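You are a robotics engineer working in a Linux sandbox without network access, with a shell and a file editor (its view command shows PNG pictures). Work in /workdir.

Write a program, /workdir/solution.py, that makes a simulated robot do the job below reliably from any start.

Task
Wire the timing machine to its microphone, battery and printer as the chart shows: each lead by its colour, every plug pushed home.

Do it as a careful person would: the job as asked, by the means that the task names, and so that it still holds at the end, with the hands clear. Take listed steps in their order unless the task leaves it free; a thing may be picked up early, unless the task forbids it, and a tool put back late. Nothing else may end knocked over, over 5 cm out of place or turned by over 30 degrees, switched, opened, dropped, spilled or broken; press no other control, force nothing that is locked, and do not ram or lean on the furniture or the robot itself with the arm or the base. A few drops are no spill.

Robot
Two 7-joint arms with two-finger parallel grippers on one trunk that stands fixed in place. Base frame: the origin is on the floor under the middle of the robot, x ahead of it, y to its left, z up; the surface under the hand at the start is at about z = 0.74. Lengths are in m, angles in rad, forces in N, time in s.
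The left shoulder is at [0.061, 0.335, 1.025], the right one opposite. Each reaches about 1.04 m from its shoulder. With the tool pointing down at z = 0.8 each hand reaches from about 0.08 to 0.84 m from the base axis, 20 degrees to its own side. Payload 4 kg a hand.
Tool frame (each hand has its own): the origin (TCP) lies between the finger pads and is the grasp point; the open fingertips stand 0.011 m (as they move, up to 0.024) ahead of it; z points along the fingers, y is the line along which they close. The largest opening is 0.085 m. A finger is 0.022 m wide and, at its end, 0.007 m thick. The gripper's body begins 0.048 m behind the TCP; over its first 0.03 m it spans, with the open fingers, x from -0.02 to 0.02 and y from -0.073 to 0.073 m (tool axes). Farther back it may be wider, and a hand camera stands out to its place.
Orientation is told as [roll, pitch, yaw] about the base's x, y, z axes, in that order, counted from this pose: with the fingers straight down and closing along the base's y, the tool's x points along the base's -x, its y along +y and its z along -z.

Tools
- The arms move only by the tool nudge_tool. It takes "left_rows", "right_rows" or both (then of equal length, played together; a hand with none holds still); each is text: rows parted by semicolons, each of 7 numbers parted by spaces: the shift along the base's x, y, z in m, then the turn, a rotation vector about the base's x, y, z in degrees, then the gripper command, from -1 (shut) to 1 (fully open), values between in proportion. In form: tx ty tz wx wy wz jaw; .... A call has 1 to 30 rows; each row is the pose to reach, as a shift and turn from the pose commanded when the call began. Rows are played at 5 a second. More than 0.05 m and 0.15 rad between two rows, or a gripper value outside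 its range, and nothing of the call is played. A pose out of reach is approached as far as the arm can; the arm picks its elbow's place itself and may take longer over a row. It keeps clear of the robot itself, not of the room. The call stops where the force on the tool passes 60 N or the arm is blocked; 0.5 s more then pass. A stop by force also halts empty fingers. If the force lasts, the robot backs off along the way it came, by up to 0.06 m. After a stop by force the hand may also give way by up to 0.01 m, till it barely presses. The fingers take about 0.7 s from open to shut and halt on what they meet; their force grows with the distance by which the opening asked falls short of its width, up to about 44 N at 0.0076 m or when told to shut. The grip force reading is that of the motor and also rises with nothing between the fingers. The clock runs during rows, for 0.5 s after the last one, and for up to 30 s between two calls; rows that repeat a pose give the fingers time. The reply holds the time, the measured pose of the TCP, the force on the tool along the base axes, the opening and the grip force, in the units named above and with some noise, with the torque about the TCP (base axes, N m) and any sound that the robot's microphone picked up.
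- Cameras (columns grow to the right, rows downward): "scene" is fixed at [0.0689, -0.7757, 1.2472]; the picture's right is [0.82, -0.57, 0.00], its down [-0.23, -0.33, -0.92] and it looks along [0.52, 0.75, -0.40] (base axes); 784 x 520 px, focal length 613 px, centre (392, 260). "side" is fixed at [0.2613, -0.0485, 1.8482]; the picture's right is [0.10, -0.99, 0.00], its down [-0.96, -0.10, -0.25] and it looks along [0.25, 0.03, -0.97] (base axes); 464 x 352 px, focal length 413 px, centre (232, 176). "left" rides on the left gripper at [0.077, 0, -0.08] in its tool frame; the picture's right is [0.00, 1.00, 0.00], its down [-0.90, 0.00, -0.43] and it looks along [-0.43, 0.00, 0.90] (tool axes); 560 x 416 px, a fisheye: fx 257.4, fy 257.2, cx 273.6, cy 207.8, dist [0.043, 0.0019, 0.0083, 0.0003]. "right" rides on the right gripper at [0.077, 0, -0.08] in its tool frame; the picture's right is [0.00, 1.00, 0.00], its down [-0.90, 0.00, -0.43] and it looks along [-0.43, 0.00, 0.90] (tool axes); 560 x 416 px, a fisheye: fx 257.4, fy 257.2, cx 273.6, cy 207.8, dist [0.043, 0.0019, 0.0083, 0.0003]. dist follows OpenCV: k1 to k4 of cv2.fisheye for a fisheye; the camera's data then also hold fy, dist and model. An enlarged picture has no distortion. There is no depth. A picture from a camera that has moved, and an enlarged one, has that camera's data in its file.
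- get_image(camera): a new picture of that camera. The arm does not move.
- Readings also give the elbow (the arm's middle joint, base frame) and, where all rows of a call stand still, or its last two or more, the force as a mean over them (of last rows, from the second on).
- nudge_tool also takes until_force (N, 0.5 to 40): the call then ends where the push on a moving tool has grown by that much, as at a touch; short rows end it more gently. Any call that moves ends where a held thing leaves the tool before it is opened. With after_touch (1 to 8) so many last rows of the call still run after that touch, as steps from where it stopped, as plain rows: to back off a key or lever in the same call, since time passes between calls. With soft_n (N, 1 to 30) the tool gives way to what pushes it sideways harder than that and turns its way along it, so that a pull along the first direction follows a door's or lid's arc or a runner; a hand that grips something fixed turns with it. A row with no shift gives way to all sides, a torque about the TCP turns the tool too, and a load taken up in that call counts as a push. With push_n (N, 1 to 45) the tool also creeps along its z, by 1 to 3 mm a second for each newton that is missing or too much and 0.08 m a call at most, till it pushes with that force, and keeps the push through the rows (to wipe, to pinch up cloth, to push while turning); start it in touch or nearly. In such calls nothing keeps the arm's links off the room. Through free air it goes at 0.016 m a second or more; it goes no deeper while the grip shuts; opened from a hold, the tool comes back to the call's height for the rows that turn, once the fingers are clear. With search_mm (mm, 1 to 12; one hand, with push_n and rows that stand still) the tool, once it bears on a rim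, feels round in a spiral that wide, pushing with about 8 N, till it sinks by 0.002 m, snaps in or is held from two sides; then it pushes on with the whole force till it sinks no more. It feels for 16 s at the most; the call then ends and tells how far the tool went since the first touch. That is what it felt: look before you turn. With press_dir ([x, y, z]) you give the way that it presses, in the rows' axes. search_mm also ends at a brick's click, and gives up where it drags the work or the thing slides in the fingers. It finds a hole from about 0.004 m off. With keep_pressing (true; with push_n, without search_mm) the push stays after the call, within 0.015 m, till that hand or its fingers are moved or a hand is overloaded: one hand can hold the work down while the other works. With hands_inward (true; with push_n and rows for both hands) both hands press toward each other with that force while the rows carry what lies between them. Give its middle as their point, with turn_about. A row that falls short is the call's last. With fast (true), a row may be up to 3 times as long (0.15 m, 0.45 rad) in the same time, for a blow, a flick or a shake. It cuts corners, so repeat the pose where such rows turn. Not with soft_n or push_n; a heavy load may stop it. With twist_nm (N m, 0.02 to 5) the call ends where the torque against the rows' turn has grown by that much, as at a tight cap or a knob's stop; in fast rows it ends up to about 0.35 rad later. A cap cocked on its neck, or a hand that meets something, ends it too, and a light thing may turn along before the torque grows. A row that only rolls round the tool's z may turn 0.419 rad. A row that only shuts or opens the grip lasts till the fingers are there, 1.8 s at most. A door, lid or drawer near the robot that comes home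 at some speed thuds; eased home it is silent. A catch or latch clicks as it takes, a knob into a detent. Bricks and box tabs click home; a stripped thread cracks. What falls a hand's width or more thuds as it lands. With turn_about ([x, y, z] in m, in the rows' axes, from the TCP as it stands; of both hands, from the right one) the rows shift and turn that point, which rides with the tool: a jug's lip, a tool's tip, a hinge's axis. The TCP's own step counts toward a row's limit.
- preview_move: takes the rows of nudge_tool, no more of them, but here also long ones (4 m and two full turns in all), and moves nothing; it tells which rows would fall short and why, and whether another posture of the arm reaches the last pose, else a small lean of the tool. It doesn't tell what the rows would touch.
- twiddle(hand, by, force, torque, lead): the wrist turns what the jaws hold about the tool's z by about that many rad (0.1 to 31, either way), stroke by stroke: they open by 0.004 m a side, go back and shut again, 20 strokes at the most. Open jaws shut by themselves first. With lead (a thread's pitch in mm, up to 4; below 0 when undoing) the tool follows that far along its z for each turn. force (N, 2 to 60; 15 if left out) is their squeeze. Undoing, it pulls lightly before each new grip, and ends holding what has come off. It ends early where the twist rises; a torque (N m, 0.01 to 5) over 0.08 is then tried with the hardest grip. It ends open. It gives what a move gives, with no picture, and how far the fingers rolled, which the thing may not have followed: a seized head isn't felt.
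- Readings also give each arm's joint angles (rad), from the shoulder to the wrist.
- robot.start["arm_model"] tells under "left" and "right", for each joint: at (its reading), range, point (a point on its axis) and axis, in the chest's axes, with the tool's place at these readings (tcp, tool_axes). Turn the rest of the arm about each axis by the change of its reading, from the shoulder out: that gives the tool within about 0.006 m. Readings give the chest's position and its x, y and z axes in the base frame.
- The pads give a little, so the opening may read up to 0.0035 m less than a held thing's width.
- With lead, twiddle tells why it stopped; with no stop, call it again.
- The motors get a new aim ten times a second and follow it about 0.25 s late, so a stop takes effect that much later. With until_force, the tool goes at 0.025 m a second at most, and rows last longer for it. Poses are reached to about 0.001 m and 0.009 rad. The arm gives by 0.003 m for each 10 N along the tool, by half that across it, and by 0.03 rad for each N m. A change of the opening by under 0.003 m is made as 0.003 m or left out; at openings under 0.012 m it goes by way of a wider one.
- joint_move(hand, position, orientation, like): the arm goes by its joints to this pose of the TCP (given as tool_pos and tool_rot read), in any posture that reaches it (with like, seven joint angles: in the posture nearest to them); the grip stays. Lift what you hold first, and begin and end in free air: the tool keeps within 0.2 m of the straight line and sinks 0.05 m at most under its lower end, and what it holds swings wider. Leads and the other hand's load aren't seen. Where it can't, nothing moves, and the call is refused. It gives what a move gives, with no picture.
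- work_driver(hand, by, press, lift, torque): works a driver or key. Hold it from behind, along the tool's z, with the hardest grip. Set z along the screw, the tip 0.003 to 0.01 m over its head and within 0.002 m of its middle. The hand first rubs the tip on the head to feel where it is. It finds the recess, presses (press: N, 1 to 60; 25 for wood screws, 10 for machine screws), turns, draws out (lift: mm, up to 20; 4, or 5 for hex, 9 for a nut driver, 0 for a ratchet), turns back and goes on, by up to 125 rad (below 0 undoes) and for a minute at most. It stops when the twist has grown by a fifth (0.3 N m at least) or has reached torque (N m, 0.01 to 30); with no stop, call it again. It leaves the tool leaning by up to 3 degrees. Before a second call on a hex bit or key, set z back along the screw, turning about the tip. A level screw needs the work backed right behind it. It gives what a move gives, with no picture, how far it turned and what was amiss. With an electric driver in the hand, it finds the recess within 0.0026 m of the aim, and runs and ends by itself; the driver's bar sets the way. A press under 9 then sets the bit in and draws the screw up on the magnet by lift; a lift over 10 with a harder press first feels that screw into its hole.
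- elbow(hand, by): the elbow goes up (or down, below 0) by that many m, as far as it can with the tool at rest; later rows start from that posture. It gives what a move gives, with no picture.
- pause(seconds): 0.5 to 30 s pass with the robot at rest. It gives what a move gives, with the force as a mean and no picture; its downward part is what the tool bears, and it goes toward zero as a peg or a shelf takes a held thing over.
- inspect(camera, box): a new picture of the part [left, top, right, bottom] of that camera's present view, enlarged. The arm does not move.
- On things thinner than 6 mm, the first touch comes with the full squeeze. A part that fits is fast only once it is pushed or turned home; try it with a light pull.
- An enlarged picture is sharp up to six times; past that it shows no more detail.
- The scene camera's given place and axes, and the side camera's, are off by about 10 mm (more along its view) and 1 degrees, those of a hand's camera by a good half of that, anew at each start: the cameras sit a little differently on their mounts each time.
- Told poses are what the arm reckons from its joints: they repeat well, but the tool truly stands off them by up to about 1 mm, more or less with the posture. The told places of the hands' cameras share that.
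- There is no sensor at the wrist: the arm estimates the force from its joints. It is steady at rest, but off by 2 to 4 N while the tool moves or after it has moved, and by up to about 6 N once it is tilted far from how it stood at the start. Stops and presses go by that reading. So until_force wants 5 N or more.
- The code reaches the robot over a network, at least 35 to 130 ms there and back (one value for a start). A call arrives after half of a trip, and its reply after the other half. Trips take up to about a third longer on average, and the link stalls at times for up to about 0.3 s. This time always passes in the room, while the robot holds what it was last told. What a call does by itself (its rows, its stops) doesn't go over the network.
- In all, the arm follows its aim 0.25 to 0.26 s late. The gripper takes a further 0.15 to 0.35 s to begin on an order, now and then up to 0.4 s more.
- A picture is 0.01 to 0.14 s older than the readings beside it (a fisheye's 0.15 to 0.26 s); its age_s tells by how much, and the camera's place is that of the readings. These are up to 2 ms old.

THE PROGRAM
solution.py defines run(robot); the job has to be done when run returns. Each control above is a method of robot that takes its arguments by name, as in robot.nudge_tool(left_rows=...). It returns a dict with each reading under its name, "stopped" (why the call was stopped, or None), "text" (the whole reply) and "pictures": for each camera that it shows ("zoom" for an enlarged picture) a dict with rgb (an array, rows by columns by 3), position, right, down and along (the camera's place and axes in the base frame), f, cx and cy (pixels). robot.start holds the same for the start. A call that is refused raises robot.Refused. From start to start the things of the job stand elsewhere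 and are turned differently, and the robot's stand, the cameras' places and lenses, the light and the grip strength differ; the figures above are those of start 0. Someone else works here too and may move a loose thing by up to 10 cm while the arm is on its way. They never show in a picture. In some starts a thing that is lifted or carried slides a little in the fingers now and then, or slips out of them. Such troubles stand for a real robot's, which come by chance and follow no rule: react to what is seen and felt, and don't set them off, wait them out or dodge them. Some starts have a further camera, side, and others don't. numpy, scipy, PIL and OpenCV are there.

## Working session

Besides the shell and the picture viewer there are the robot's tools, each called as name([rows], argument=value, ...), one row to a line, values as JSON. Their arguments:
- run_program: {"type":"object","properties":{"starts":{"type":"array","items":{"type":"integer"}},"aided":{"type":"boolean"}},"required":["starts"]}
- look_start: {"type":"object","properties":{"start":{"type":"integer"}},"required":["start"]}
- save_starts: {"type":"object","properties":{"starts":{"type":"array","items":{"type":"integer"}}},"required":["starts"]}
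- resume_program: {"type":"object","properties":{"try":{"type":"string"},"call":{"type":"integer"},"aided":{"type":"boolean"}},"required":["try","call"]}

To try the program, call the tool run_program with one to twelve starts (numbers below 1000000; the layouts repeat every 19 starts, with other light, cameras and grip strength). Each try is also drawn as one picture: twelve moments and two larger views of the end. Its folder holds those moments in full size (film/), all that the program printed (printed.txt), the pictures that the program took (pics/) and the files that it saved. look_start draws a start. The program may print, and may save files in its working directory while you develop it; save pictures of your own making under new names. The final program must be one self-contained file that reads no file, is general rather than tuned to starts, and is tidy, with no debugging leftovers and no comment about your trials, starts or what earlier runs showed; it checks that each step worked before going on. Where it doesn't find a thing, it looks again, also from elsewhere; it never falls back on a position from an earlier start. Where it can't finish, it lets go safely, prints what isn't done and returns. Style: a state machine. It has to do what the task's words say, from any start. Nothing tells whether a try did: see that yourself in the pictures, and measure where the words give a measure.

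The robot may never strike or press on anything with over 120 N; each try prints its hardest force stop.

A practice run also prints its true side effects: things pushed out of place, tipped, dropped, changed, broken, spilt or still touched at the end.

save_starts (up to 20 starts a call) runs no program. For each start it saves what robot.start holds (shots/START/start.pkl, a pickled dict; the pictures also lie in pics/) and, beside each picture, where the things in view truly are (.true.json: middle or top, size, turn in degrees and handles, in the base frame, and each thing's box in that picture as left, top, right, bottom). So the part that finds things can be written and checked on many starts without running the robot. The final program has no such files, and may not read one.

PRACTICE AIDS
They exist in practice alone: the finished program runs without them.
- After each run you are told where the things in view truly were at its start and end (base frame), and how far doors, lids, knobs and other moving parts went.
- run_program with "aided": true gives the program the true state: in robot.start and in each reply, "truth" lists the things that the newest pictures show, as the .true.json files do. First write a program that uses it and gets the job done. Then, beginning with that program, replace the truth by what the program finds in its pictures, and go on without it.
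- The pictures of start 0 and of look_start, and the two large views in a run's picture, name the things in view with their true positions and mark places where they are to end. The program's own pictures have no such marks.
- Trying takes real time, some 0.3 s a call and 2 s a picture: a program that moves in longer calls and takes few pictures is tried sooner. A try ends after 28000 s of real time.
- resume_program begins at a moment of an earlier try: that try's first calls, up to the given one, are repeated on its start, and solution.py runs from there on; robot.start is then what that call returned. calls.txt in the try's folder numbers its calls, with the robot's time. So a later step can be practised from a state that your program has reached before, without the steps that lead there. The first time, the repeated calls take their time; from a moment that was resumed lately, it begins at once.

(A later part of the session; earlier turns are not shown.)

```bash
cd /workdir && cat src/b_front.py
```

```text
# ---------------------------------------------------------------- the devices

SOCKET_HEIGHT = 0.040
LABEL_HEIGHT, TITLE_HEIGHT = 0.0571, 0.0139
LABEL_WIDTHS = {"SIGNAL": 0.0363, "TURN": 0.0271, "12 V": 0.0197, "DATA": 0.0259,
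                "OUT 1": 0.0289, "OUT 2": 0.0289}
LETTER_WIDTHS = {" ": 28, "I": 28, "1": 56, "2": 56, "L": 61, "T": 61, "E": 67, "P": 67, "S": 67, "V": 67,
                 "Y": 67, "G": 78, "O": 78, "M": 83}
HOLES = {"SIGNAL": (0.0073,), "TURN": (0.0128, 0.0088), "DATA": (0.0128, 0.0053)}
BARREL_HOLE = (0.0063,)
HOLE_GREY, RIM_GREY, RIM_WIDTH = 34, 108, 0.0006
GRAIN = 0.0001
# The solid blocks of each device: from and to which depth, half width and height.
BLOCKS = {"microphone": [(0.0, 0.112, 0.056, 0.070), (0.037, 0.080, 0.036, 0.114)],
          "timing machine": [(0.0, 0.110, 0.102, 0.142)],
          "battery": [(0.0, 0.120, 0.056, 0.070)],
          "printer": [(0.0, 0.120, 0.056, 0.076), (0.055, 0.112, 0.040, 0.094)]}
# Bare places on each top: how far towards the hand that presses there, depth and height.
BARE_PLACES = {"microphone": [(0.040, 0.020, 0.070), (0.040, 0.096, 0.070)],
               "timing machine": [(0.070, 0.050, 0.142), (0.020, 0.060, 0.142), (0.070, 0.075, 0.142)],
               "battery": [(0.0, 0.050, 0.070), (0.030, 0.040, 0.070), (0.030, 0.080, 0.070), (-0.020, 0.080, 0.070)],
               "printer": [(0.020, 0.080, 0.094), (-0.010, 0.085, 0.094), (0.042, 0.025, 0.076)]}


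class Device:
    """A box with sockets in its front. Its pose is x, y, yaw and lift of the front's middle."""

    def __init__(self, name, title, labels, pitch, face_grey, ink_grey):
        self.name, self.blocks = name, np.array(BLOCKS[name])
        _, self.depth, half_width, self.height = self.blocks.max(0)
        self.width = 2 * half_width
        self.offsets = {label: (i - (len(labels) - 1) / 2) * pitch for i, label in enumerate(labels)}
        self.pose = None
        self.taken = set()
        self.marks = []
        self.half = half_width - 0.005
        self.drawing = np.full((round(0.066 / GRAIN), round(2 * self.half / GRAIN)), face_grey, np.float32)
        for label, across in self.offsets.items():
            self._draw_socket(label, across)
            self._draw_word(label, across, LABEL_HEIGHT, LABEL_WIDTHS[label], 0.0071, ink_grey)
        self._draw_word(title[0], 0.0, TITLE_HEIGHT, *title[1:], ink_grey)

    def _draw_socket(self, label, across):
        rows, columns = np.indices(self.drawing.shape)
        du = (columns + 0.5) * GRAIN - self.half - across
        dz = 0.070 - (rows + 0.5) * GRAIN - SOCKET_HEIGHT
        hole = HOLES.get(label, BARREL_HOLE)
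        if len(hole) == 1:
            outside = np.hypot(du, dz) - hole[0] / 2
        else:
            outside = np.maximum(abs(du) - hole[0] / 2, abs(dz) - hole[1] / 2)
        self.drawing[outside < RIM_WIDTH] = RIM_GREY
        self.drawing[outside < 0] = HOLE_GREY
        self.marks.append((label, across, SOCKET_HEIGHT, hole[0] / 2 + 0.003, hole[-1] / 2 + 0.003))

    def _draw_word(self, text, across, height, width, letter_height, grey):
        letters = []
        for letter in text:
            sheet = np.zeros((160, 160), np.uint8)
            cv2.putText(sheet, letter, (20, 120), cv2.FONT_HERSHEY_SIMPLEX, 3.0, 255, 12, cv2.LINE_AA)
            left, top, wide, high = cv2.boundingRect(sheet)
            margin = 0 if letter in "ATVY" else 6
            glyph = sheet[top:top + high, left:left + wide] if wide else sheet
            glyph = cv2.resize(glyph, (LETTER_WIDTHS.get(letter, 72) - 2 * margin, 70))
            letters.append(np.pad(glyph, ((0, 0), (margin, margin))))
        sheet = np.hstack(letters)
        left, _, wide, _ = cv2.boundingRect(sheet)
        columns, rows = round(width / GRAIN), round(letter_height / GRAIN)
        ink = cv2.resize(sheet[:, left:left + wide], (columns, rows)) / 255.0
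        left = round((across + self.half) / GRAIN - columns / 2)
        top = round((0.070 - height) / GRAIN - rows / 2)
        patch = self.drawing[top:top + rows, left:left + columns]
        patch += (grey - patch) * ink
        self.marks.append((None, across, height, width / 2 + 0.0015, letter_height / 2 + 0.003))

    def expected(self, across, height, blur):
        """The front's grey values on a grid."""
        small = cv2.resize(self.drawing, None, fx=0.5, fy=0.5, interpolation=cv2.INTER_AREA)
        small = cv2.GaussianBlur(small, (0, 0), blur / (2 * GRAIN))
        pixels = np.stack([across + self.half, 0.070 - height], -1) / (2 * GRAIN) - 0.5
        return lookup(small, np.clip(pixels, 0, np.array(small.shape[::-1]) - 1))

    def point(self, across, height, pose=None):
        x, y, yaw, lift = self.pose if pose is None else pose
        return (np.array([x, y, TABLE + lift]) - np.multiply.outer(across, leftward(yaw))
                + np.multiply.outer(height, UP))

    def socket(self, label):
        return self.point(self.offsets[label], SOCKET_HEIGHT)

    def corners(self):
        ahead = heading(self.pose[2]) * self.depth
        return np.array([self.point(u * self.width / 2, z * self.height) + d * ahead
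                         for u in (-1, 1) for z in (0, 1) for d in (0, 1)])

    def distance(self, points):
        """How far points are from the device (zero inside it)."""
        local = (points - self.point(0.0, 0.0)) @ turned(self.pose[2])
        return np.min([np.linalg.norm(local - np.clip(local, [near, -half, 0.0], [far, half, height]), axis=-1)
                       for near, far, half, height in self.blocks], 0)

    def uncovered(self, across, height):
        """Which places of the front are not behind a plug or its cable."""
        bare = np.ones(across.shape, bool)
        for label in self.taken:
            bare &= (height > 0.052) | (height > 0.030) & (abs(across - self.offsets[label]) > 0.022)
        return bare

    def has_colour(self, rgb):
        red, _, blue = np.log(np.maximum(rgb, 1.0))
        warmth = red - blue
        return {"microphone": warmth > 0.15, "battery": warmth < -0.4}.get(self.name, abs(warmth) < 0.45)

    def search(self, view):
        """The best match of the whole front anywhere in a view: (likeness, pose)."""
        step, slack = 0.0015, 5
        grey = cv2.GaussianBlur(cv2.cvtColor(view.rgb, cv2.COLOR_RGB2GRAY).astype(np.float32), (0, 0), 0.7)
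        across = np.arange(-self.half, self.half, step)
        heights = np.arange(0.066, 0.006, -step)
        grid = np.meshgrid(across, heights)
        pattern = detail(self.expected(*grid, 0.0013), 5) * self.uncovered(*grid)
        u, z = np.meshgrid(np.arange(-0.42, 0.42, step), 0.066 - step * np.arange(-slack, len(heights) + slack))
        spread = np.dstack(np.meshgrid(np.arange(u.shape[1] - 4) / 4, np.arange(u.shape[0] - 2) / 2))
        matches = []
        for yaw in np.arange(-0.8, 0.8, 0.016 / self.width):
            for distance in np.arange(0.08, 0.66, 0.012):
                pose = (*(view.eye + distance * heading(yaw))[:2], yaw, 0.0)
                pixels = view.project(self.point(u[::2, ::4], z[::2, ::4], pose)).astype(np.float32)
                strip = detail(lookup(grey, lookup(pixels, spread)), 5)
                _, score, _, (column, row) = cv2.minMaxLoc(cv2.matchTemplate(strip, pattern, cv2.TM_CCOEFF_NORMED))
                ray = self.point(u[0, column] + self.half, SOCKET_HEIGHT + (slack - row) * step, pose) - view.eye
                middle = view.eye + ray * (TABLE + SOCKET_HEIGHT - view.eye[2]) / ray[2]
                matches.append((score, np.array([*middle[:2], yaw, 0.0])))
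        best, tried = (0.0, None), []
        for score, pose in sorted(matches, key=lambda match: -match[0])[:100]:
            if len(tried) == 5 or any(np.hypot(*(pose - other)[:2]) < 0.02 for other in tried):
                continue
            tried.append(pose)
            found = self.follow(view, pose, leeway=0.004)
            if found is not None and self.likeness(view, found[0]) > best[0]:
                best = (self.likeness(view, found[0]), found[0])
        return best

    def likeness(self, view, pose):
        """How well the whole front at a pose agrees with a view, up to 1."""
        step = 0.0005
        u, z = np.meshgrid(np.arange(-self.half, self.half, step), np.arange(0.066, 0.006, -step))
        face = view.sample(self.point(u, z, pose))
        if not self.has_colour(np.median(face.reshape(-1, 3), 0)):
            return 0.0
        grey = cv2.GaussianBlur(cv2.cvtColor(face, cv2.COLOR_RGB2GRAY).astype(np.float32), (0, 0), 0.0012 / step)
        bare = self.uncovered(u, z)
        seen, expected = (detail(image, 15)[bare][None] for image in (grey, self.expected(u, z, 0.0013)))
        return float(cv2.matchTemplate(seen, expected, cv2.TM_CCOEFF_NORMED)[0, 0])

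    def spot(self, view, pose, mark, reach):
        """Where on the front a view shows a mark, as a point, or None if it doesn't."""
        label, across, height, half_width, half_height = mark
        step = 0.00025
        extra, wide, high = round(reach / step), round(half_width / step), round(half_height / step)
        u, z = np.meshgrid(across + step * np.arange(-wide - extra, wide + extra + 1),
                           height - step * np.arange(-high - extra, high + extra + 1))
        inner = np.s_[extra:-extra, extra:-extra]
        blur = 0.0002 if label else 0.0008
        footprint = view.footprint(self.point(across, height, pose))
        pattern = self.expected(u[inner], z[inner], np.hypot(blur, 0.8 * footprint))
        patch = cv2.cvtColor(view.sample(self.point(u, z, pose)), cv2.COLOR_RGB2GRAY).astype(np.float32)
        scores = cv2.matchTemplate(cv2.GaussianBlur(patch, (0, 0), blur / step), pattern, cv2.TM_CCOEFF_NORMED)
        _, score, _, (column, row) = cv2.minMaxLoc(scores)
        self.score = score  #DBG
        if score < 0.75 or not 0 < min(row, column) <= max(row, column) < 2 * extra:
            return None
        du = column - extra + vertex(*scores[row, column - 1:column + 2])
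        dz = row - extra + vertex(*scores[row - 1:row + 2, column])
        return self.point(across + du * step, height - dz * step, pose)

    def sight(self, view, pose, reach):
        """The marks that a view shows near a pose: rows of across, height, column, row, is a socket."""
        spots = [(mark, self.spot(view, pose, mark, reach)) for mark in self.marks if mark[0] not in self.taken]
        return np.array([(*mark[1:3], *view.project(point), mark[0] is not None)
                         for mark, point in spots if point is not None]).reshape(-1, 5)

    def socket_in(self, view, label):
        """A socket's middle as a view through the fingers shows it, or None."""
        _, across, height, half_width, half_height = next(mark for mark in self.marks if mark[0] == label)
        point = self.spot(view, self.pose, (label, across, height, half_width - 0.0016, half_height - 0.0016), 0.004)
        if point is None:
            return None
        ray = point - view.eye
        return view.eye + ray * ((self.socket(label) - view.eye) @ ray) / (ray @ ray)

    def misfit(self, view, seen, pose):
        """How far the marks seen lie from where a pose puts them, in units of their accuracy."""
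        points = self.point(seen[:, 0], seen[:, 1], pose)
        metres = np.linalg.norm(points - view.eye, axis=1) / view.picture["f"]
        accuracy = np.where(seen[:, 4:] > 0, [0.00012, 0.00012], [0.0006, 0.0003])
        return ((view.project(points) - seen[:, 2:4]) * metres[:, None] / accuracy).ravel()

    def follow(self, view, pose, reaches=(0.008, 0.003), leeway=0.0002):
        """Refine a pose on a view. Returns the pose and the marks seen, or None if too few show."""
        for reach in reaches:
            seen = self.sight(view, pose, reach)
            if len(seen) < 2 or np.ptp(seen[:, 0]) < 0.02:
                return None
            pose = least_squares(lambda p: np.append(self.misfit(view, seen, p), p[3] / leeway), pose,
                                 loss="soft_l1", x_scale=[0.001, 0.001, 0.02, 0.001]).x
        return pose, seen


def detail(grey, scale):
    """A grey picture without its shading and long level edges, and with strong contrasts held down."""
    logs = np.log(grey + 10.0)
    return np.tanh((logs - cv2.blur(logs, (6 * scale + 1, 1))) / 0.25)


def vertex(before, at, after):
    """Where the parabola through three equally spaced values peaks, from the middle one."""
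    return 0.5 * (before - after) / min(before - 2 * at + after, -1e-9)


def make_devices():
    devices = [
        Device("microphone", ("MICROPHONE", 0.0672, 0.0071), ("SIGNAL", "TURN"), 0.052, 62, 135),
        Device("timing machine", ("TIMING MACHINE", 0.0930, 0.0082), ("SIGNAL", "TURN", "12 V", "DATA"),
               0.050, 135, 30),
        Device("battery", ("BATTERY 12 V", 0.0772, 0.0082), ("OUT 1", "OUT 2"), 0.052, 61, 150),
        Device("printer", ("PRINTER", 0.0492, 0.0082), ("DATA", "12 V"), 0.052, 82, 30)]
    return {device.name: device for device in devices}
```

```bash
cd /workdir && cat src/c_plug.py
```

```text
# ---------------------------------------------------------------- the leads

BODY_LENGTH, SLEEVE_LENGTH = 0.028, 0.010
CABLE_OPENING = 0.014
WOOD_TINT = (-52, 10, 0.45, 1.2)


def ring(along, width, height, corner):
    """Points round a cross-section with rounded corners, in a plug's axes."""
    angles = np.radians(np.arange(0, 360, 90)[:, None] + np.linspace(0, 90, 5))
    signs = np.sign(np.stack([np.cos(angles), np.sin(angles)], -1).sum(1, keepdims=True))
    points = signs * [width / 2 - corner, height / 2 - corner] + corner * np.stack([np.cos(angles), np.sin(angles)], -1)
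    return np.insert(points.reshape(-1, 2), 0, along, axis=1)


class Lead:
    """A cable with a like plug at each end.

    A plug's pose is x, y, z of its shoulder (where the metal tip leaves the body), yaw and rise.
    """

    def __init__(self, colour, sockets, body, tip, tint, contrast):
        self.colour, self.sockets = colour, sockets
        self.width, self.height = body[0], body[-1]
        self.tip_length = tip[0]
        self.tint, self.contrast = tint, np.array(contrast, np.float32)
        self.round = len(body) == 1
        if self.round:
            sections = ((0.0, 0.0014), (-0.0007, 0.0), (0.001 - BODY_LENGTH, 0.0), (-BODY_LENGTH, 0.002))
            self.body = np.vstack([ring(s, *(body[0] - less) * np.array([1, 1, 0.5])) for s, less in sections])
            self.grip_width = self.thickness = body[0] * np.cos(np.pi / 8)
        else:
            corner = 0.0019
            self.body = np.vstack([
                ring(end + way * corner * (1 - np.cos(a)), *(np.array(body) - 2 * corner * (1 - np.sin(a))),
                     corner * np.sin(a))
                for end, way in ((0.0, -1), (-BODY_LENGTH, 1)) for a in np.radians([10, 45, 90])])
            self.grip_width, self.thickness = body
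        self.sleeve = np.vstack([ring(-BODY_LENGTH, 0.0076, 0.0076, 0.0038),
                                 ring(-BODY_LENGTH - SLEEVE_LENGTH, 0.0056, 0.0056, 0.0028)])
        self.tip = np.vstack([ring(s, tip[1], tip[-1], tip[-1] / 2) for s in (0.0, tip[0])])
        self.opening = self.width + 0.008

    def shows(self, tint, brightness):
        """Which pixels have this lead's colour, from their tint and brightness against the mat."""
        match = has_hue(tint, *self.tint)
        return match & (brightness > 0.18) if self.colour == "white" else match

    def rim(self, view, pose):
        """Points along the body's outline in a view (in the plug's axes), and their outward directions."""
        pixels = view.project(placed(self.body, pose))
        order = cv2.convexHull(pixels.astype(np.float32), clockwise=False, returnPoints=False).ravel()
        order = np.append(order, order[0])
        steps = np.diff(pixels[order], axis=0)
        run = np.append(0, np.cumsum(np.linalg.norm(steps, axis=1)))
        marks = np.arange(0, run[-1], 0.0006 / view.footprint(pose[:3]))
        side = np.searchsorted(run, marks, "right") - 1
        points = np.stack([np.interp(marks, run, self.body[order, i]) for i in range(3)], -1)
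        normals = steps[side][:, ::-1] * [1, -1] / np.linalg.norm(steps[side], axis=1, keepdims=True)
        sleeve = cv2.convexHull(view.project(placed(self.sleeve, pose)).astype(np.float32))
        clear = [cv2.pointPolygonTest(sleeve, (float(u), float(v)), True) * view.footprint(pose[:3]) < -0.0007
                 for u, v in view.project(placed(points, pose))]
        return points[clear], normals[clear]

    def edges(self, view, pose, reach, held):
        """Outline points, outward directions and the pixels of the edges found near them."""
        points, normals = self.rim(view, pose)
        if held:
            bare = (points[:, 0] < 0.002 - BODY_LENGTH) | (abs(points[:, 1]) < self.grip_width / 2 - 0.0015)
            points, normals = points[bare], normals[bare]
        step = 0.0001 / view.footprint(pose[:3])
        offsets = np.arange(-round(reach / 0.0001) - 8, round(reach / 0.0001) + 9) * step
        pixels = view.project(placed(points, pose))
        strength = view.rgb.astype(np.float32) @ self.contrast
        profiles = sum(lookup(strength, (pixels + side * step * normals[:, ::-1] * [1, -1])[:, None]
                              + offsets[:, None] * normals[:, None]) for side in (-2, 0, 2)) / 3
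        falls = -np.gradient(cv2.GaussianBlur(profiles, (17, 1), 2.0), axis=1)[:, 8:-8]
        peaks = (falls * np.exp(-0.5 * np.linspace(-1, 1, falls.shape[1]) ** 2))[:, 1:-1].argmax(1) + 1
        sizes = falls[np.arange(len(peaks)), peaks]
        shifts = [peak + np.clip(vertex(*fall[peak - 1:peak + 2]), -1, 1) for fall, peak in zip(falls, peaks)]
        found = pixels + ((np.array(shifts) + 8) * step + offsets[0])[:, None] * normals
        good = (sizes > max(0.15 * np.percentile(sizes, 80), 1.0)) & view.holds(found, 3)
        return points[good], normals[good], found[good], len(points)

    def fit(self, views, prior, leeway, reaches=(0.003, 0.0015, 0.0007), held=False):
        """Refine a plug's pose on its outline, within a leeway along its own axes.

        Returns the pose and the least share of the outline that any of the views bears out.
        """
        pose = prior
        for reach in reaches:
            sights = [self.edges(view, pose, reach, held) for view in views]

            def gaps(p):
                return [((view.project(placed(points, p)) - found) * normals).sum(1) * view.footprint(prior[:3])
                        for view, (points, normals, found, _) in zip(views, sights)]

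            def cost(p):
                scaled = np.concatenate(gaps(p)) / (reach / 3)
                change = np.append((p - prior)[:3] @ turned(prior[3]), (p - prior)[3:])
                return np.append(scaled / (1 + scaled ** 2) ** 0.4, change / leeway * (reaches[-1] / reach))

            pose = least_squares(cost, pose, x_scale=[0.001, 0.001, 0.001, 0.05, 0.05], max_nfev=20).x
        return pose, min(np.sum(abs(gap) < 0.0004) / sight[3] for gap, sight in zip(gaps(pose), sights))


def placed(points, pose):
    """Points in a plug's axes, in the base frame."""
    return points @ turned(pose[3], pose[4]).T + pose[:3]


def make_leads():
    """The five leads, each with the two sockets that the chart gives it, the left one first."""
    machine = "timing machine"
    return [
        Lead("yellow", (("microphone", "SIGNAL"), (machine, "SIGNAL")), (0.014,), (0.030, 0.00635),
             (-78, 9, 0.62, 3.0), (0.5, 0.5, -1.0)),
        Lead("blue", (("microphone", "TURN"), (machine, "TURN")), (0.015, 0.013), (0.013, 0.012, 0.008),
             (114, 18, 0.17, 3.0), (-0.3, -0.9, 1.0)),
        Lead("red", ((machine, "12 V"), ("battery", "OUT 1")), (0.012,), (0.010, 0.0055),
             (-8, 14, 0.5, 3.0), (1.0, -1.0, 0.0)),
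        Lead("white", ((machine, "DATA"), ("printer", "DATA")), (0.016, 0.010), (0.009, 0.012, 0.0045),
             (-38, 25, 0.06, 0.36), (0.8, 0.2, 0.0)),
        Lead("green", (("battery", "OUT 2"), ("printer", "12 V")), (0.012,), (0.010, 0.0055),
             (-128, 12, 0.42, 3.0), (-0.5, 1.0, -0.5))]


def tint_of(rgb):
    """Red and blue against green, on a log scale."""
    logs = np.log(np.asarray(rgb, np.float32) + 4.0)
    return logs[..., [0, 2]] - logs[..., 1:2]


def has_hue(tint, hue, tolerance, least, most):
    """Which tints lie in a wedge, given by its angle and half width in degrees and its range of strength."""
    along, aside = tint @ heading(np.radians(hue))[:2], tint @ leftward(np.radians(hue))[:2]
    return (along > least) & (along < most) & (abs(aside) < 0.04 + along * np.tan(np.radians(tolerance)))


def backed(pose, by):
    """A plug's pose, drawn back along its heading."""
    return pose - np.append(by * heading(pose[3]), [0.0, 0.0])


def middle_of(pose):
    return placed(np.array([-BODY_LENGTH / 2, 0.0, 0.0]), pose)


def patch(middle, yaw, along, across):
    """A grid of points a millimetre apart over two ranges from a point, ahead and to the left."""
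    s, t = np.meshgrid(np.arange(along[0], along[1] + 1e-4, 0.001), np.arange(across[0], across[1] + 1e-4, 0.001))
    return middle + s[..., None] * heading(yaw) + t[..., None] * leftward(yaw)


class Plan:
    """A view from above, laid flat on the table in cells of a millimetre and sorted by colour."""

    CELL = 0.001
    LEVEL = TABLE + 0.005

    def __init__(self, view, middle, half, mat_tint, leads, solids):
        self.view, self.origin = view, np.array(middle[:2]) - half
        rows, columns = np.indices((round(2 * half / self.CELL),) * 2)
        self.points = np.dstack([self.origin[0] + self.CELL * rows, self.origin[1] + self.CELL * columns,
                                 np.full(rows.shape, self.LEVEL)])
        pixels = view.project(self.points)
        rgb = lookup(cv2.GaussianBlur(view.rgb, (0, 0), 0.3 * self.CELL / view.footprint(self.points[0, 0])), pixels)
        self.seen = view.holds(pixels, 2) & (rgb.max(-1) > 20) & ~self.behind(solids)
        self.seen[[0, -1]] = self.seen[:, [0, -1]] = False
        tint = tint_of(rgb)
        for _ in range(3):
            near = self.seen & (np.linalg.norm(tint - mat_tint, axis=-1) < 0.12)
            mat_tint = np.median(tint[near], 0) if near.sum() > 500 else mat_tint
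        tint -= mat_tint
        light = np.log(rgb.mean(-1, dtype=np.float32) + 4.0)
        brightness = light - cv2.blur(cv2.morphologyEx(light, cv2.MORPH_OPEN, np.ones((25, 25))), (5, 5))
        self.colours = {lead.colour: self.seen & lead.shows(tint, brightness) for lead in leads}
        self.leads = np.any(list(self.colours.values()), 0)
        self.mat = self.seen & (np.linalg.norm(tint, axis=-1) < 0.12) & ~self.leads
        wood = self.seen & has_hue(tint, *WOOD_TINT)
        top = cv2.morphologyEx((self.mat | wood).astype(np.uint8), cv2.MORPH_OPEN, np.ones((7, 7)))
        self.table = cv2.morphologyEx(top, cv2.MORPH_CLOSE, np.ones((41, 41))) > 0
        self.plugs = {lead.colour: self.find_plugs(lead) for lead in leads}
        self.bulky = self.behind([placed(part, pose) for lead in leads for _, pose in self.plugs[lead.colour]
                                  for part in (lead.body, lead.tip)])
        self.rgb = rgb  #DBG

    def cells(self, points):
        """Row and column where the camera's sight through each point meets the plan."""
        ray = np.asarray(points) - self.view.eye
        spots = self.view.eye + ray * ((self.LEVEL - self.view.eye[2]) / ray[..., 2:])
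        return (spots[..., :2] - self.origin) / self.CELL

    def behind(self, solids):
        """The cells that convex things hide, each given by its corners."""
        mask = np.zeros(self.points.shape[:2], np.uint8)
        for corners in solids:
            cv2.fillConvexPoly(mask, cv2.convexHull(np.round(self.cells(corners)[:, ::-1]).astype(np.int32)), 1)
        return mask > 0

    def at(self, image, points):
        """A map's values at points."""
        cells = self.cells(points)
        return lookup(image.astype(np.float32), cells.reshape(1, -1, 2)[..., ::-1]).reshape(cells.shape[:-1])

    def shows(self, pose):
        """Whether a plug at this pose would be in full view."""
        return self.at(self.seen, patch(pose[:3], pose[3], (-0.045, 0.0), (-0.012, 0.012))).mean() > 0.97

    def find_plugs(self, lead):
        """Where a lead's plugs seem to lie: (score, pose), the best first."""
        own = self.colours[lead.colour]
        others = cv2.dilate((self.leads & ~own).astype(np.uint8), np.ones((3, 3))) > 0
        evidence = np.where(own, 1.0, np.where(others | ~self.seen, 0.45, 0.0)).astype(np.float32)
        mass = cv2.blur(own.astype(np.float32), (11, 11)) * self.table
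        along, across = np.meshgrid(np.arange(-0.052, 0.0161, 0.001), np.arange(-0.013, 0.0131, 0.001))
        body = (abs(along + BODY_LENGTH / 2) < BODY_LENGTH / 2) & (abs(across) < lead.width / 2 - 0.0005)
        tail = (along < -BODY_LENGTH) & (abs(across) < 0.0021)
        around = ((abs(across) > np.where(along < -BODY_LENGTH - 0.002, 0.005, lead.width / 2 + 0.0015))
                  | (along > (0.011 if lead.colour == "white" else 0.002)))
        ahead = around & (along > 0) & (abs(across) < 0.004)
        weights = (0.75 * body / body.sum() + 0.25 * tail / tail.sum()
                   - 0.8 * around / around.sum() - 0.1 * ahead / ahead.sum()).astype(np.float32)
        matches = []
        while mass.max() > 0.5 and len(matches) < 600:
            row, column = np.unravel_index(mass.argmax(), mass.shape)
            cv2.circle(mass, (int(column), int(row)), 12, 0, -1)
            for yaw in np.radians(np.arange(-180, 180, 6)):
                grid = patch(self.points[row, column], yaw, (-0.052, 0.044), (-0.019, 0.019))
                _, score, _, (i, j) = cv2.minMaxLoc(cv2.matchTemplate(self.at(evidence, grid), weights, cv2.TM_CCORR))
                matches.append((score, np.array([*grid[j + 13, i + 52, :2], TABLE + lead.thickness / 2, yaw, 0.0])))
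        plugs = []
        for score, pose in sorted(matches, key=lambda match: -match[0]):
            if score < 0.62:
                break
            if not any(overlap(pose, other) for _, other in plugs):
                plugs.append((score, pose))
        return plugs

    def has_room(self, middle, yaw, opening, own):
        """Whether the open fingers can come down on both sides of a thing without meeting another."""
        foreign = cv2.dilate(self.behind([own]).astype(np.uint8), np.ones((5, 5))) == 0
        tips = patch(middle, yaw, (-0.012, 0.012), (-opening / 2 - 0.008, opening / 2 + 0.008))
        links = patch(middle, yaw, (-0.012, 0.012), (-opening / 2 - 0.013, opening / 2 + 0.013))
        return (self.at((self.leads | ~self.seen) & foreign, tips).sum() < 10
                and self.at(self.bulky & foreign, links).sum() < 10)

    def is_covered(self, lead, pose):
        """Whether another lead lies over a plug or crosses its tip."""
        others = self.leads & ~self.colours[lead.colour]
        body = patch(pose[:3], pose[3], (0.002 - BODY_LENGTH, -0.003), (0.002 - lead.width / 2, lead.width / 2 - 0.002))
        beside = [patch(pose[:3], pose[3], (0.0, lead.tip_length), sorted(side * np.array([0.0085, 0.011])))
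                  for side in (-1, 1)]
        return self.at(others, body).sum() > 25 or all(self.at(others, strip).sum() > 4 for strip in beside)

    def is_free(self, lead, pose):
        """Whether a plug can be taken by its body and lifted."""
        own = placed(np.vstack([lead.body, lead.sleeve, lead.tip]), pose)
        return self.has_room(middle_of(pose), pose[3], lead.opening, own) and not self.is_covered(lead, pose)

    def holds_on(self, lead, pose):
        """The places behind a plug where the fingers can take its cable alone: (point, yaw towards the plug)."""
        path = self.trace(lead, pose)
        holds = []
        for i in range(3, len(path) - 3):
            point, ahead = path[i][0], path[i - 3][0] - path[i + 3][0]
            own = [spot + side * leftward(yaw) for spot, yaw in path[max(i - 4, 0):i + 5] for side in (-0.002, 0.002)]
            yaw = np.arctan2(ahead[1], ahead[0])
            if self.at(self.table, point[None])[0] > 0.5 and self.has_room(point, yaw, CABLE_OPENING, np.array(own)):
                holds.append((point, yaw))
        return holds

    def trace(self, lead, pose):
        """The cable behind a plug: (point, yaw towards the plug) at every 4 mm where it is on top."""
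        own = cv2.GaussianBlur(self.colours[lead.colour].astype(np.float32), (0, 0), 1.2)
        point, yaw = placed(np.array([-BODY_LENGTH - SLEEVE_LENGTH, 0.0, 0.0]), pose), pose[3]
        path, missed = [], 0
        for _ in range(40):
            turns = yaw + np.radians(np.arange(-24, 25, 3))
            values = np.array([self.at(own, point - np.outer([0.004, 0.008, 0.012], heading(turn))).mean()
                               - 0.3 * abs(turn - yaw) for turn in turns])
            missed = 0 if values.max() > 0.3 else missed + 1
            yaw = yaw if missed else turns[values.argmax()]
            point = point - 0.004 * heading(yaw)
            if missed > 6:
                break
            if self.at(own, point[None])[0] > 0.5:
                path.append((point, yaw))
        return path


def overlap(pose, other):
    """Whether two plugs at these poses would take up the same place."""
    line = np.outer(np.linspace(-BODY_LENGTH, 0.0, 6), [1.0, 0.0, 0.0])
    return np.linalg.norm(placed(line, pose)[:, None, :2] - placed(line, other)[None, :, :2], axis=-1).min() < 0.008
```

```bash
cd /workdir && cat src/d_hand.py src/e_bench.py
```

```text
# ---------------------------------------------------------------- the hands

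FULL_OPENING = 0.085
CLEAR_HEIGHT = TABLE + 0.19
ELBOW_OUT = [-0.6, 0.9, -1.45, 1.7, 1.2, 1.4, 1.9]


def fingertip_reach(tilt):
    """How far the shut fingertips stand ahead of the tool point, and how far below it."""
    return (0.024 * np.sin(tilt) + 0.011 * np.cos(tilt), 0.024 * np.cos(tilt) + 0.011 * abs(np.sin(tilt)))


def hand_outline(opening):
    """Points on the outside of the gripper, its camera and the wrist, in tool axes."""
    slices = [(0.024, 0.011, opening / 2 + 0.007), (0.008, 0.012, opening / 2 + 0.015),
              (-0.010, 0.014, opening / 2 + 0.018), (-0.027, 0.016, opening / 2 + 0.032),
              (-0.046, 0.016, opening / 3 + 0.047), (-0.064, 0.016, opening / 8 + 0.063),
              (-0.080, 0.016, opening / 8 + 0.061)]
    points = [(i * x, j * y, z) for z, x, y in slices for i in (-1, 1) for j in (-1, -0.5, 0, 0.5, 1)]
    points += [(x * np.cos(a), y * np.sin(a), z) for a in np.radians(np.arange(0, 360, 30))
               for z, x, y in [(z, 0.038, 0.043) for z in (-0.075, -0.10, -0.125)]
               + [(z, 0.047, 0.047) for z in (-0.15, -0.19, -0.23, -0.27, -0.31)]]
    points += [CAMERA_PLACE + 0.022 * np.array([i, j, k]) for i in (-1, 1) for j in (-1, 1) for k in (-1, 1)]
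    return np.array(points)


def hand_distance(points, tcp, axes):
    """How far points are from a hand that holds a plug, taken as rounded bars: fingers, knuckles, wrist, camera."""
    local = (points - tcp) @ axes
    bars = [((0, 0, -0.04), (0, 0, 0.008), 0.026), ((0, -0.046, -0.055), (0, 0.046, -0.055), 0.029),
            ((0, 0, -0.31), (0, 0, -0.11), 0.048), (CAMERA_PLACE, CAMERA_PLACE, 0.035)]
    return np.min([np.linalg.norm(local - np.clip(local, low, high), axis=-1) - radius
                   for low, high, radius in bars], 0)


class Hand:
    """One arm with its gripper and camera."""

    def __init__(self, robot, name, readings):
        self.robot, self.name, self.readings = robot, name, readings
        self.side = 1 if name == "left" else -1
        self.shoulder = np.array([0.061, 0.335 * self.side, 1.025])
        self.berth = np.array([0.44, 0.48 * self.side, TABLE + 0.33])
        self.lens = robot.start["pictures"][name]
        self.opening = FULL_OPENING
        self.mount, self.lift = np.zeros(6), 0.0
        self.mat_tint = None
        self.parked = False
        self.snapped = False

    def note(self, reply):
        self.readings.clear()
        self.readings.update(reply)

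    def read(self, key):
        return np.array(self.readings[f"{self.name}_{key}"])

    @property
    def tcp(self):
        return self.read("tool_pos") - self.lift * UP

    @property
    def axes(self):
        return Rotation.from_euler("xyz", self.read("tool_rot")).as_matrix() @ FINGERS_DOWN

    @property
    def force(self):
        return np.array(self.readings.get(f"{self.name}_mean force", self.read("contact_force")))

    def slack(self, *poses):
        """How much room the arm has at the worst of these poses, before it is fully folded or stretched."""
        lengths = np.array([np.linalg.norm(tcp - 0.31 * axes[..., 2] - self.shoulder, axis=-1) for tcp, axes in poses])
        return np.minimum(lengths.min(0) - 0.25, 0.715 - lengths.max(0))

    def row(self, shift, turn):
        return " ".join(f"{value:.5f}" for value in (*shift, *np.degrees(turn), 2 * self.opening / FULL_OPENING - 1))

    def go(self, tcp=None, axes=None, opening=None, step=0.045, rest=2, **options):
        """Move straight to a pose, with rows of one step each and some at rest. Returns the last reply."""
        shift = np.zeros(3) if tcp is None else tcp - self.tcp
        turn = np.zeros(3) if axes is None else Rotation.from_matrix(axes @ self.axes.T).as_rotvec()
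        self.opening = self.opening if opening is None else opening
        count = max(np.linalg.norm(shift) / step, np.linalg.norm(turn) / 0.12, 1)
        calls = int(np.ceil(count / 25))
        count = int(np.ceil(count / calls))
        for call in range(calls):
            shares = [i / count for i in range(1, count + 1)] + [1.0] * (rest if call == calls - 1 else 0)
            rows = ";".join(self.row(shift * share / calls, turn * share / calls) for share in shares)
            reply = self.robot.nudge_tool(**{f"{self.name}_rows": rows}, **options)
            self.note(reply)
            self.parked = False
            self.snapped |= "snap" in str(reply.get("heard"))
            if reply["stopped"]:
                break
        return reply

    def shift(self, by, **options):
        return self.go(self.tcp + by, **options)

    def is_at(self, tcp, axes, within=0.003):
        turn = Rotation.from_matrix(axes @ self.axes.T).magnitude()
        return np.linalg.norm(tcp - self.tcp) < within and turn < 10 * within

    def rise(self):
        if self.tcp[2] < CLEAR_HEIGHT - 0.01:
            self.shift((CLEAR_HEIGHT - self.tcp[2]) * UP, rest=0)

    def travel(self, tcp, axes, **options):
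        """Go to a pose by way of the height that clears every device."""
        self.rise()
        if tcp[2] < CLEAR_HEIGHT - 0.01:
            self.go(np.array([*tcp[:2], CLEAR_HEIGHT]), axes, rest=0, **options)
        self.go(tcp, axes, **options)

    def reaches(self, *poses):
        """Whether the arm can go from where it stands through these poses."""
        rows = ";".join(self.row(tcp - self.tcp, Rotation.from_matrix(axes @ self.axes.T).as_rotvec())
                        for tcp, axes in poses)
        try:
            return "fall short" not in self.robot.preview_move(**{f"{self.name}_rows": rows})["text"]
        except self.robot.Refused:
            return False

    def park(self):
        """Stand aside, high up, with the elbow out so that the wrist has room to turn."""
        if self.parked:
            return
        self.rise()
        self.go(self.berth, tool_axes(0.0), rest=0)
        try:
            self.note(self.robot.joint_move(hand=self.name, position=self.berth.tolist(),
                                            orientation=[0.0, 0.0, 0.0], like=ELBOW_OUT))
        except self.robot.Refused:
            pass
        self.parked = True

    def below(self, eye, axes):
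        """The tool position that puts the camera at a point."""
        return eye - axes @ (CAMERA_PLACE + self.mount[:3] @ CAMERA_AXES)

    def look(self, points):
        """An enlarged picture of the part of the camera's view that holds these points."""
        pixels = View(self.lens, self.tcp, self.axes, self.mount).project(points)
        size = np.array(self.lens["rgb"].shape[1::-1])
        low = np.clip(pixels.min(0), 0, size - 41)
        high = np.clip(pixels.max(0), low + 40, size - 1)
        reply = self.robot.inspect(camera=self.name, box=[int(value) for value in (*low, *high)])
        return View(reply["pictures"]["zoom"], self.tcp, self.axes, self.mount)

    def calibrate(self, device, sightings):
        """Fit the camera's mount and a device's pose to several views of it. Returns the misfit left."""
        def cost(p):
            misfits = [device.misfit(view.remount(p[:6]), seen, p[6:]) for view, seen in sightings]
            return np.concatenate([*misfits, p[:6] / np.repeat([0.004, 0.006], 3), p[9:] / 0.0005])

        scale = [0.001] * 3 + [0.004] * 3 + [0.001, 0.001, 0.01, 0.001]
        fit = least_squares(cost, [*self.mount, *device.pose], loss="soft_l1", x_scale=scale)
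        self.mount, device.pose = fit.x[:6], fit.x[6:]
        return np.median(abs(fit.fun))


# ---------------------------------------------------------------- the bench

MACHINE = "timing machine"
# Where to look for the devices from: y, then x, height over the table, yaw and tilt in degrees.
LOOKOUTS = [(0.12, 0.42, 0.21, 0, 30), (0.30, 0.44, 0.21, 0, 25), (-0.20, 0.42, 0.21, 0, 30),
            (0.10, 0.35, 0.19, 0, 20), (0.20, 0.36, 0.19, 25, 15), (-0.10, 0.35, 0.19, -15, 20),
            (-0.36, 0.46, 0.21, 0, 25), (0.20, 0.54, 0.20, 10, 30), (-0.20, 0.54, 0.20, 0, 30),
            (0.46, 0.46, 0.21, -10, 25), (-0.02, 0.46, 0.20, 20, 30)]
# Views that tell a camera's mount: distance from the front, then bearing, tilt and roll in degrees.
CALIBRATION_VIEWS = [(0.21, 0, 20, 0), (0.21, 25, 20, -18), (0.22, 25, 22, 20), (0.16, 0, 2, 0),
                     (0.22, -25, 22, -20), (0.21, -25, 20, 18), (0.18, 0, 36, 0), (0.28, 0, 24, 0)]
LOCATING_VIEWS = [(0.19, 0, 20, 0), (0.15, 20, 10, 0), (0.15, -20, 10, 0)]


@dataclass
class Sighting:
    """A loose plug as last seen."""
    pose: np.ndarray
    score: float
    free: bool


class Bench:
    """What the robot knows of the devices and leads, and its ways of finding out."""

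    def __init__(self, robot):
        readings = dict(robot.start)
        self.hands = [Hand(robot, name, readings) for name in ("left", "right")]
        self.devices = make_devices()
        self.leads = make_leads()
        self.plugged = {lead: set() for lead in self.leads}
        self.loose = {lead: [] for lead in self.leads}

    def open_ends(self, lead):
        return [end for end in (0, 1) if end not in self.plugged[lead]]

    def note_plugged(self, lead, end, plugged):
        name, label = lead.sockets[end]
        for group, member in ((self.plugged[lead], end), (self.devices[name].taken, label)):
            (group.add if plugged else group.discard)(member)

    def seat(self, lead, end):
        """The pose of a plug that is home in one of its lead's sockets."""
        name, label = lead.sockets[end]
        return np.array([*self.devices[name].socket(label), self.devices[name].pose[2], 0.0])

    def clearance(self, tcp, axes, opening):
        """How near the hand at a pose comes to a device."""
        return self.distance(tcp + hand_outline(opening) @ axes.T).min()

    def distance(self, points):
        return np.min([device.distance(points) for device in self.devices.values()], 0)

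    def other(self, hand):
        return self.hands[hand is self.hands[0]]

    def take(self, hand):
        """Clear the table for one hand."""
        self.other(hand).park()
        return hand

    def braces(self, hand, device, taken):
        """Poses in which a hand can press on a device's top, clear of the other hand's poses; the best first."""
        outline = hand_outline(0.0)
        tips, upper = outline[outline[:, 2] > 0.02], outline[outline[:, 2] < 0.0]

        def room(tcp, axes):
            points = tcp[:, None] + upper @ axes.transpose(0, 2, 1)
            return np.min([self.distance(points), *(hand_distance(points, *pose) for pose in taken)], 0).min(1)

        braces = []
        for aside, depth, height in BARE_PLACES[device.name]:
            spot = device.point(-hand.side * aside, height) + depth * heading(device.pose[2])
            straight = np.arctan2(*(spot - hand.shoulder)[1::-1])
            angles = np.radians(np.reshape(np.meshgrid(np.arange(-30, 80, 15), np.arange(8, 60, 10),
                                                       np.arange(0, 360, 40)), (3, -1)).T)
            axes = np.array([turned(straight - hand.side * bearing, lean) @ tool_axes(spin)
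                             for bearing, lean, spin in angles])
            tcp = spot - 0.024 * axes[..., 2]
            tcp[:, 2] = spot[2] - (tips @ axes.transpose(0, 2, 1))[..., 2].min(1)
            slack, gap = hand.slack((tcp, axes)), room(tcp, axes)
            turn = Rotation.from_matrix(axes @ FINGERS_DOWN.T).magnitude()
            costs = 0.6 * angles[:, 1] + 0.3 * turn - 80 * np.minimum(gap, 0.028) - 12 * np.minimum(slack, 0.05)
            braces += [(costs[i], tcp[i], axes[i]) for i in np.flatnonzero((slack > 0) & (gap > 0.011))]
        for _, tcp, axes in sorted(braces, key=lambda brace: brace[0])[:150]:
            over = np.array([*tcp[:2], max(tcp[2] + 0.035, CLEAR_HEIGHT)])
            shares = np.linspace(0, 1, 12)[:, None]
            turn = Rotation.from_matrix(FINGERS_DOWN @ axes.T).as_rotvec()
            places = np.vstack([over + shares * (hand.berth - over), over + shares * (tcp - over)])
            turns = Rotation.from_rotvec(np.vstack([shares * turn, 0 * shares * turn])).as_matrix() @ axes
            if room(places, turns).min() > 0.011:
                yield over, tcp, axes

    def hand_for(self, y):
        """The hand to look at a place with: the one at work if it gets there, else the nearer."""
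        for hand in self.hands:
            if not hand.parked and hand.side * y > -0.06:
                return self.take(hand)
        return self.take(self.hands[0 if y > 0 else 1])

    def find_devices(self, names):
        """Look along the bench until these devices are placed. Returns whether all are."""
        for name in names:
            self.devices[name].pose = None
        for y, x, height, yaw, tilt in LOOKOUTS:
            missing = [self.devices[name] for name in names if self.devices[name].pose is None]
            if not missing:
                break
            hand, yaw = self.hand_for(y), np.radians(yaw)
            hand.travel(np.array([x, y, TABLE + height]), tool_axes(yaw, np.radians(tilt)), opening=FULL_OPENING)
            ahead = hand.tcp * [1, 1, 0] + TABLE * UP
            view = hand.look([ahead + 0.15 * heading(yaw) + u * leftward(yaw) for u in (-0.2, 0.2)]
                             + [ahead + 0.5 * heading(yaw) + 0.07 * UP, ahead + 0.02 * heading(yaw)])
            for device in missing:
                likeness, pose = device.search(view)
                dbg('search', y, device.name, round(likeness, 2), pose)  #DBG
                if likeness > 0.62 and not any(other.pose is not None and np.hypot(*(other.pose - pose)[:2]) < 0.07
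                                               for other in self.devices.values()):
                    device.pose = pose * [1, 1, 1, 0]
        return all(self.devices[name].pose is not None for name in names)

    def facing(self, hand, device, distance, bearing, tilt, roll):
        """A tool pose from which the camera sees a device's front."""
        yaw = device.pose[2] + np.radians(bearing)
        axes = tool_axes(yaw, np.radians(tilt), np.radians(roll))
        tcp = hand.below(device.point(0.0, 0.0) - distance * heading(yaw), axes)
        return np.array([*tcp[:2], CLEAR_HEIGHT + 0.0005 * abs(roll)]), axes

    def look_at(self, hand, device):
        half = device.half + 0.02
        return hand.look(device.point(np.array([-half, half, -half, half]), np.array([-0.01, -0.01, 0.08, 0.08])))

    def calibrate(self, hand):
        """Learn where a hand's camera sits, and the mat's tint in it. Returns whether that worked."""
        device, sightings = self.devices[MACHINE], []
        self.take(hand)
        for stance in CALIBRATION_VIEWS:
            pose = self.facing(hand, device, *stance)
            if not hand.reaches(pose):
                dbg('skip', stance)  #DBG
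                continue
            hand.travel(*pose, opening=FULL_OPENING)
            view = self.look_at(hand, device)
            found = device.follow(view, device.pose, (0.014, 0.004, 0.002), 0.004)
            if found is None or device.likeness(view, found[0]) < 0.45:
                likeness, pose = device.search(view)
                found = device.follow(view, pose, (0.003,), 0.004) if likeness > 0.55 else None
            if found is None:
                dbg('unseen', stance)  #DBG
                continue
            if hand.mat_tint is None:
                strip = device.point(np.linspace(-0.08, 0.08, 50), np.zeros(50), found[0])
                strip = strip - np.multiply.outer(np.linspace(0.025, 0.06, 20), heading(found[0][2]))[:, None]
                hand.mat_tint = np.median(tint_of(view.sample(strip)).reshape(-1, 2), 0)
            sightings.append((view, found[1]))
            misfit = hand.calibrate(device, sightings)
            dbg(len(found[1]), hand.mount * 1000, round(misfit, 2), device.pose)  #DBG
        if len(sightings) < 4 or misfit > 1.5:
            return False
        hand.lift += device.pose[3]
        device.pose[3] = 0.0
        return True

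    def locate(self, hand, device):
        """Measure a device's pose with one hand, looking further if it has moved. Returns whether it was found."""
        last = device.pose
        for lookout in range(2):
            for stance in LOCATING_VIEWS:
                self.take(hand).travel(*self.facing(hand, device, *stance), opening=FULL_OPENING)
                view = self.look_at(hand, device)
                found = device.follow(view, device.pose, (0.02, 0.004, 0.0015))
                if found is None or device.likeness(view, found[0]) < 0.6:
                    dbg('not followed', device.name, found and (len(found[1]), device.likeness(view, found[0])))  #DBG
                    likeness, pose = device.search(view)
                    found = device.follow(view, pose, (0.004, 0.0015)) if likeness > 0.65 else None
                if found is not None:
                    dbg('locate', device.name, len(found[1]), found[0], (found[0] - device.pose) * 1000, device.likeness(view, found[0]), np.median(abs(device.misfit(view, found[1], found[0]))))  #DBG
                    device.pose = found[0] * [1, 1, 1, 0]
                    return True
                dbg('NOT LOCATED', device.name)  #DBG
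            if lookout or not self.find_devices([device.name]):
                break
        device.pose = last
        return False

    def examine(self, hand, lead, end):
        """How a plug sits in its socket, seen from where the device was located; None if it isn't there."""
        seat = self.seat(lead, end)
        corners = [(s, t, 0.0) for s in (-0.04 - lead.tip_length, 0.01) for t in (-0.02, 0.02)]
        view = hand.look(placed(np.array(corners), seat))
        leeway = np.array([0.003, 0.0005, 0.0002, 0.04, 0.03])
        plug, share = max((lead.fit([view], backed(seat, gap), leeway) for gap in np.arange(0, lead.tip_length, 0.003)),
                          key=lambda fit: fit[1])
        top = patch(middle_of(plug) + lead.thickness / 2 * UP, plug[3], (-0.008, 0.008), (-0.002, 0.002))
        tint = np.median(tint_of(view.sample(top)), (0, 1)) - hand.mat_tint
        dbg('examine', lead.colour, end, (plug - seat)[:3] @ turned(seat[3]) * 1000, (plug - seat)[3:], share, tint, fit=(view, lead, plug, False))  #DBG
        return plug if share > 0.7 or share > 0.45 and has_hue(tint, *lead.tint) else None

    def look_down(self, hand, place, height):
        """Hold a hand's camera over a place, as nearly as the arm allows."""
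        for tilt, ahead in ((0, 0.0), (-10, 0.0), (0, 0.04), (-15, 0.04), (-20, 0.08)):
            axes = tool_axes(0.0, np.radians(tilt))
            tcp = hand.below(np.array([place[0] + ahead, place[1], TABLE + height]), axes)
            if hand.slack((tcp, axes)) > 0.005:
                break
        self.take(hand).travel(tcp, axes)

    def survey(self, hand, middle, half):
        """Make a plan of the table round a point from where a hand stands, and note the plugs in it."""
        view = hand.look([(middle[0] + i * half, middle[1] + j * half, TABLE)
                          for i, j in ((1, 0), (-1, 0), (0, 1), (0, -1))])
        solids = [device.corners() for device in self.devices.values()]
        solids += [placed(np.vstack([lead.body, lead.sleeve]), self.seat(lead, end))
                   for lead in self.leads for end in self.plugged[lead]]
        plan = Plan(view, middle, half, hand.mat_tint, self.leads, solids)
        for lead in self.leads:
            fresh = [Sighting(pose, score, plan.is_free(lead, pose))
                     for score, pose in plan.plugs[lead.colour] if plan.shows(pose)]
            stale = [old for old in self.loose[lead]
                     if not plan.shows(old.pose) and not any(overlap(old.pose, new.pose) for new in fresh)]
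            self.loose[lead] = sorted(fresh + stale, key=lambda plug: -plug.score)[:len(self.open_ends(lead))]
        dbg('survey', hand.name, middle[:2], [(lead.colour, s.pose[[0, 1, 3]].round(3).tolist(), round(s.score, 2), s.free) for lead in self.leads for s in self.loose[lead]], plan=plan)  #DBG
        return plan
```

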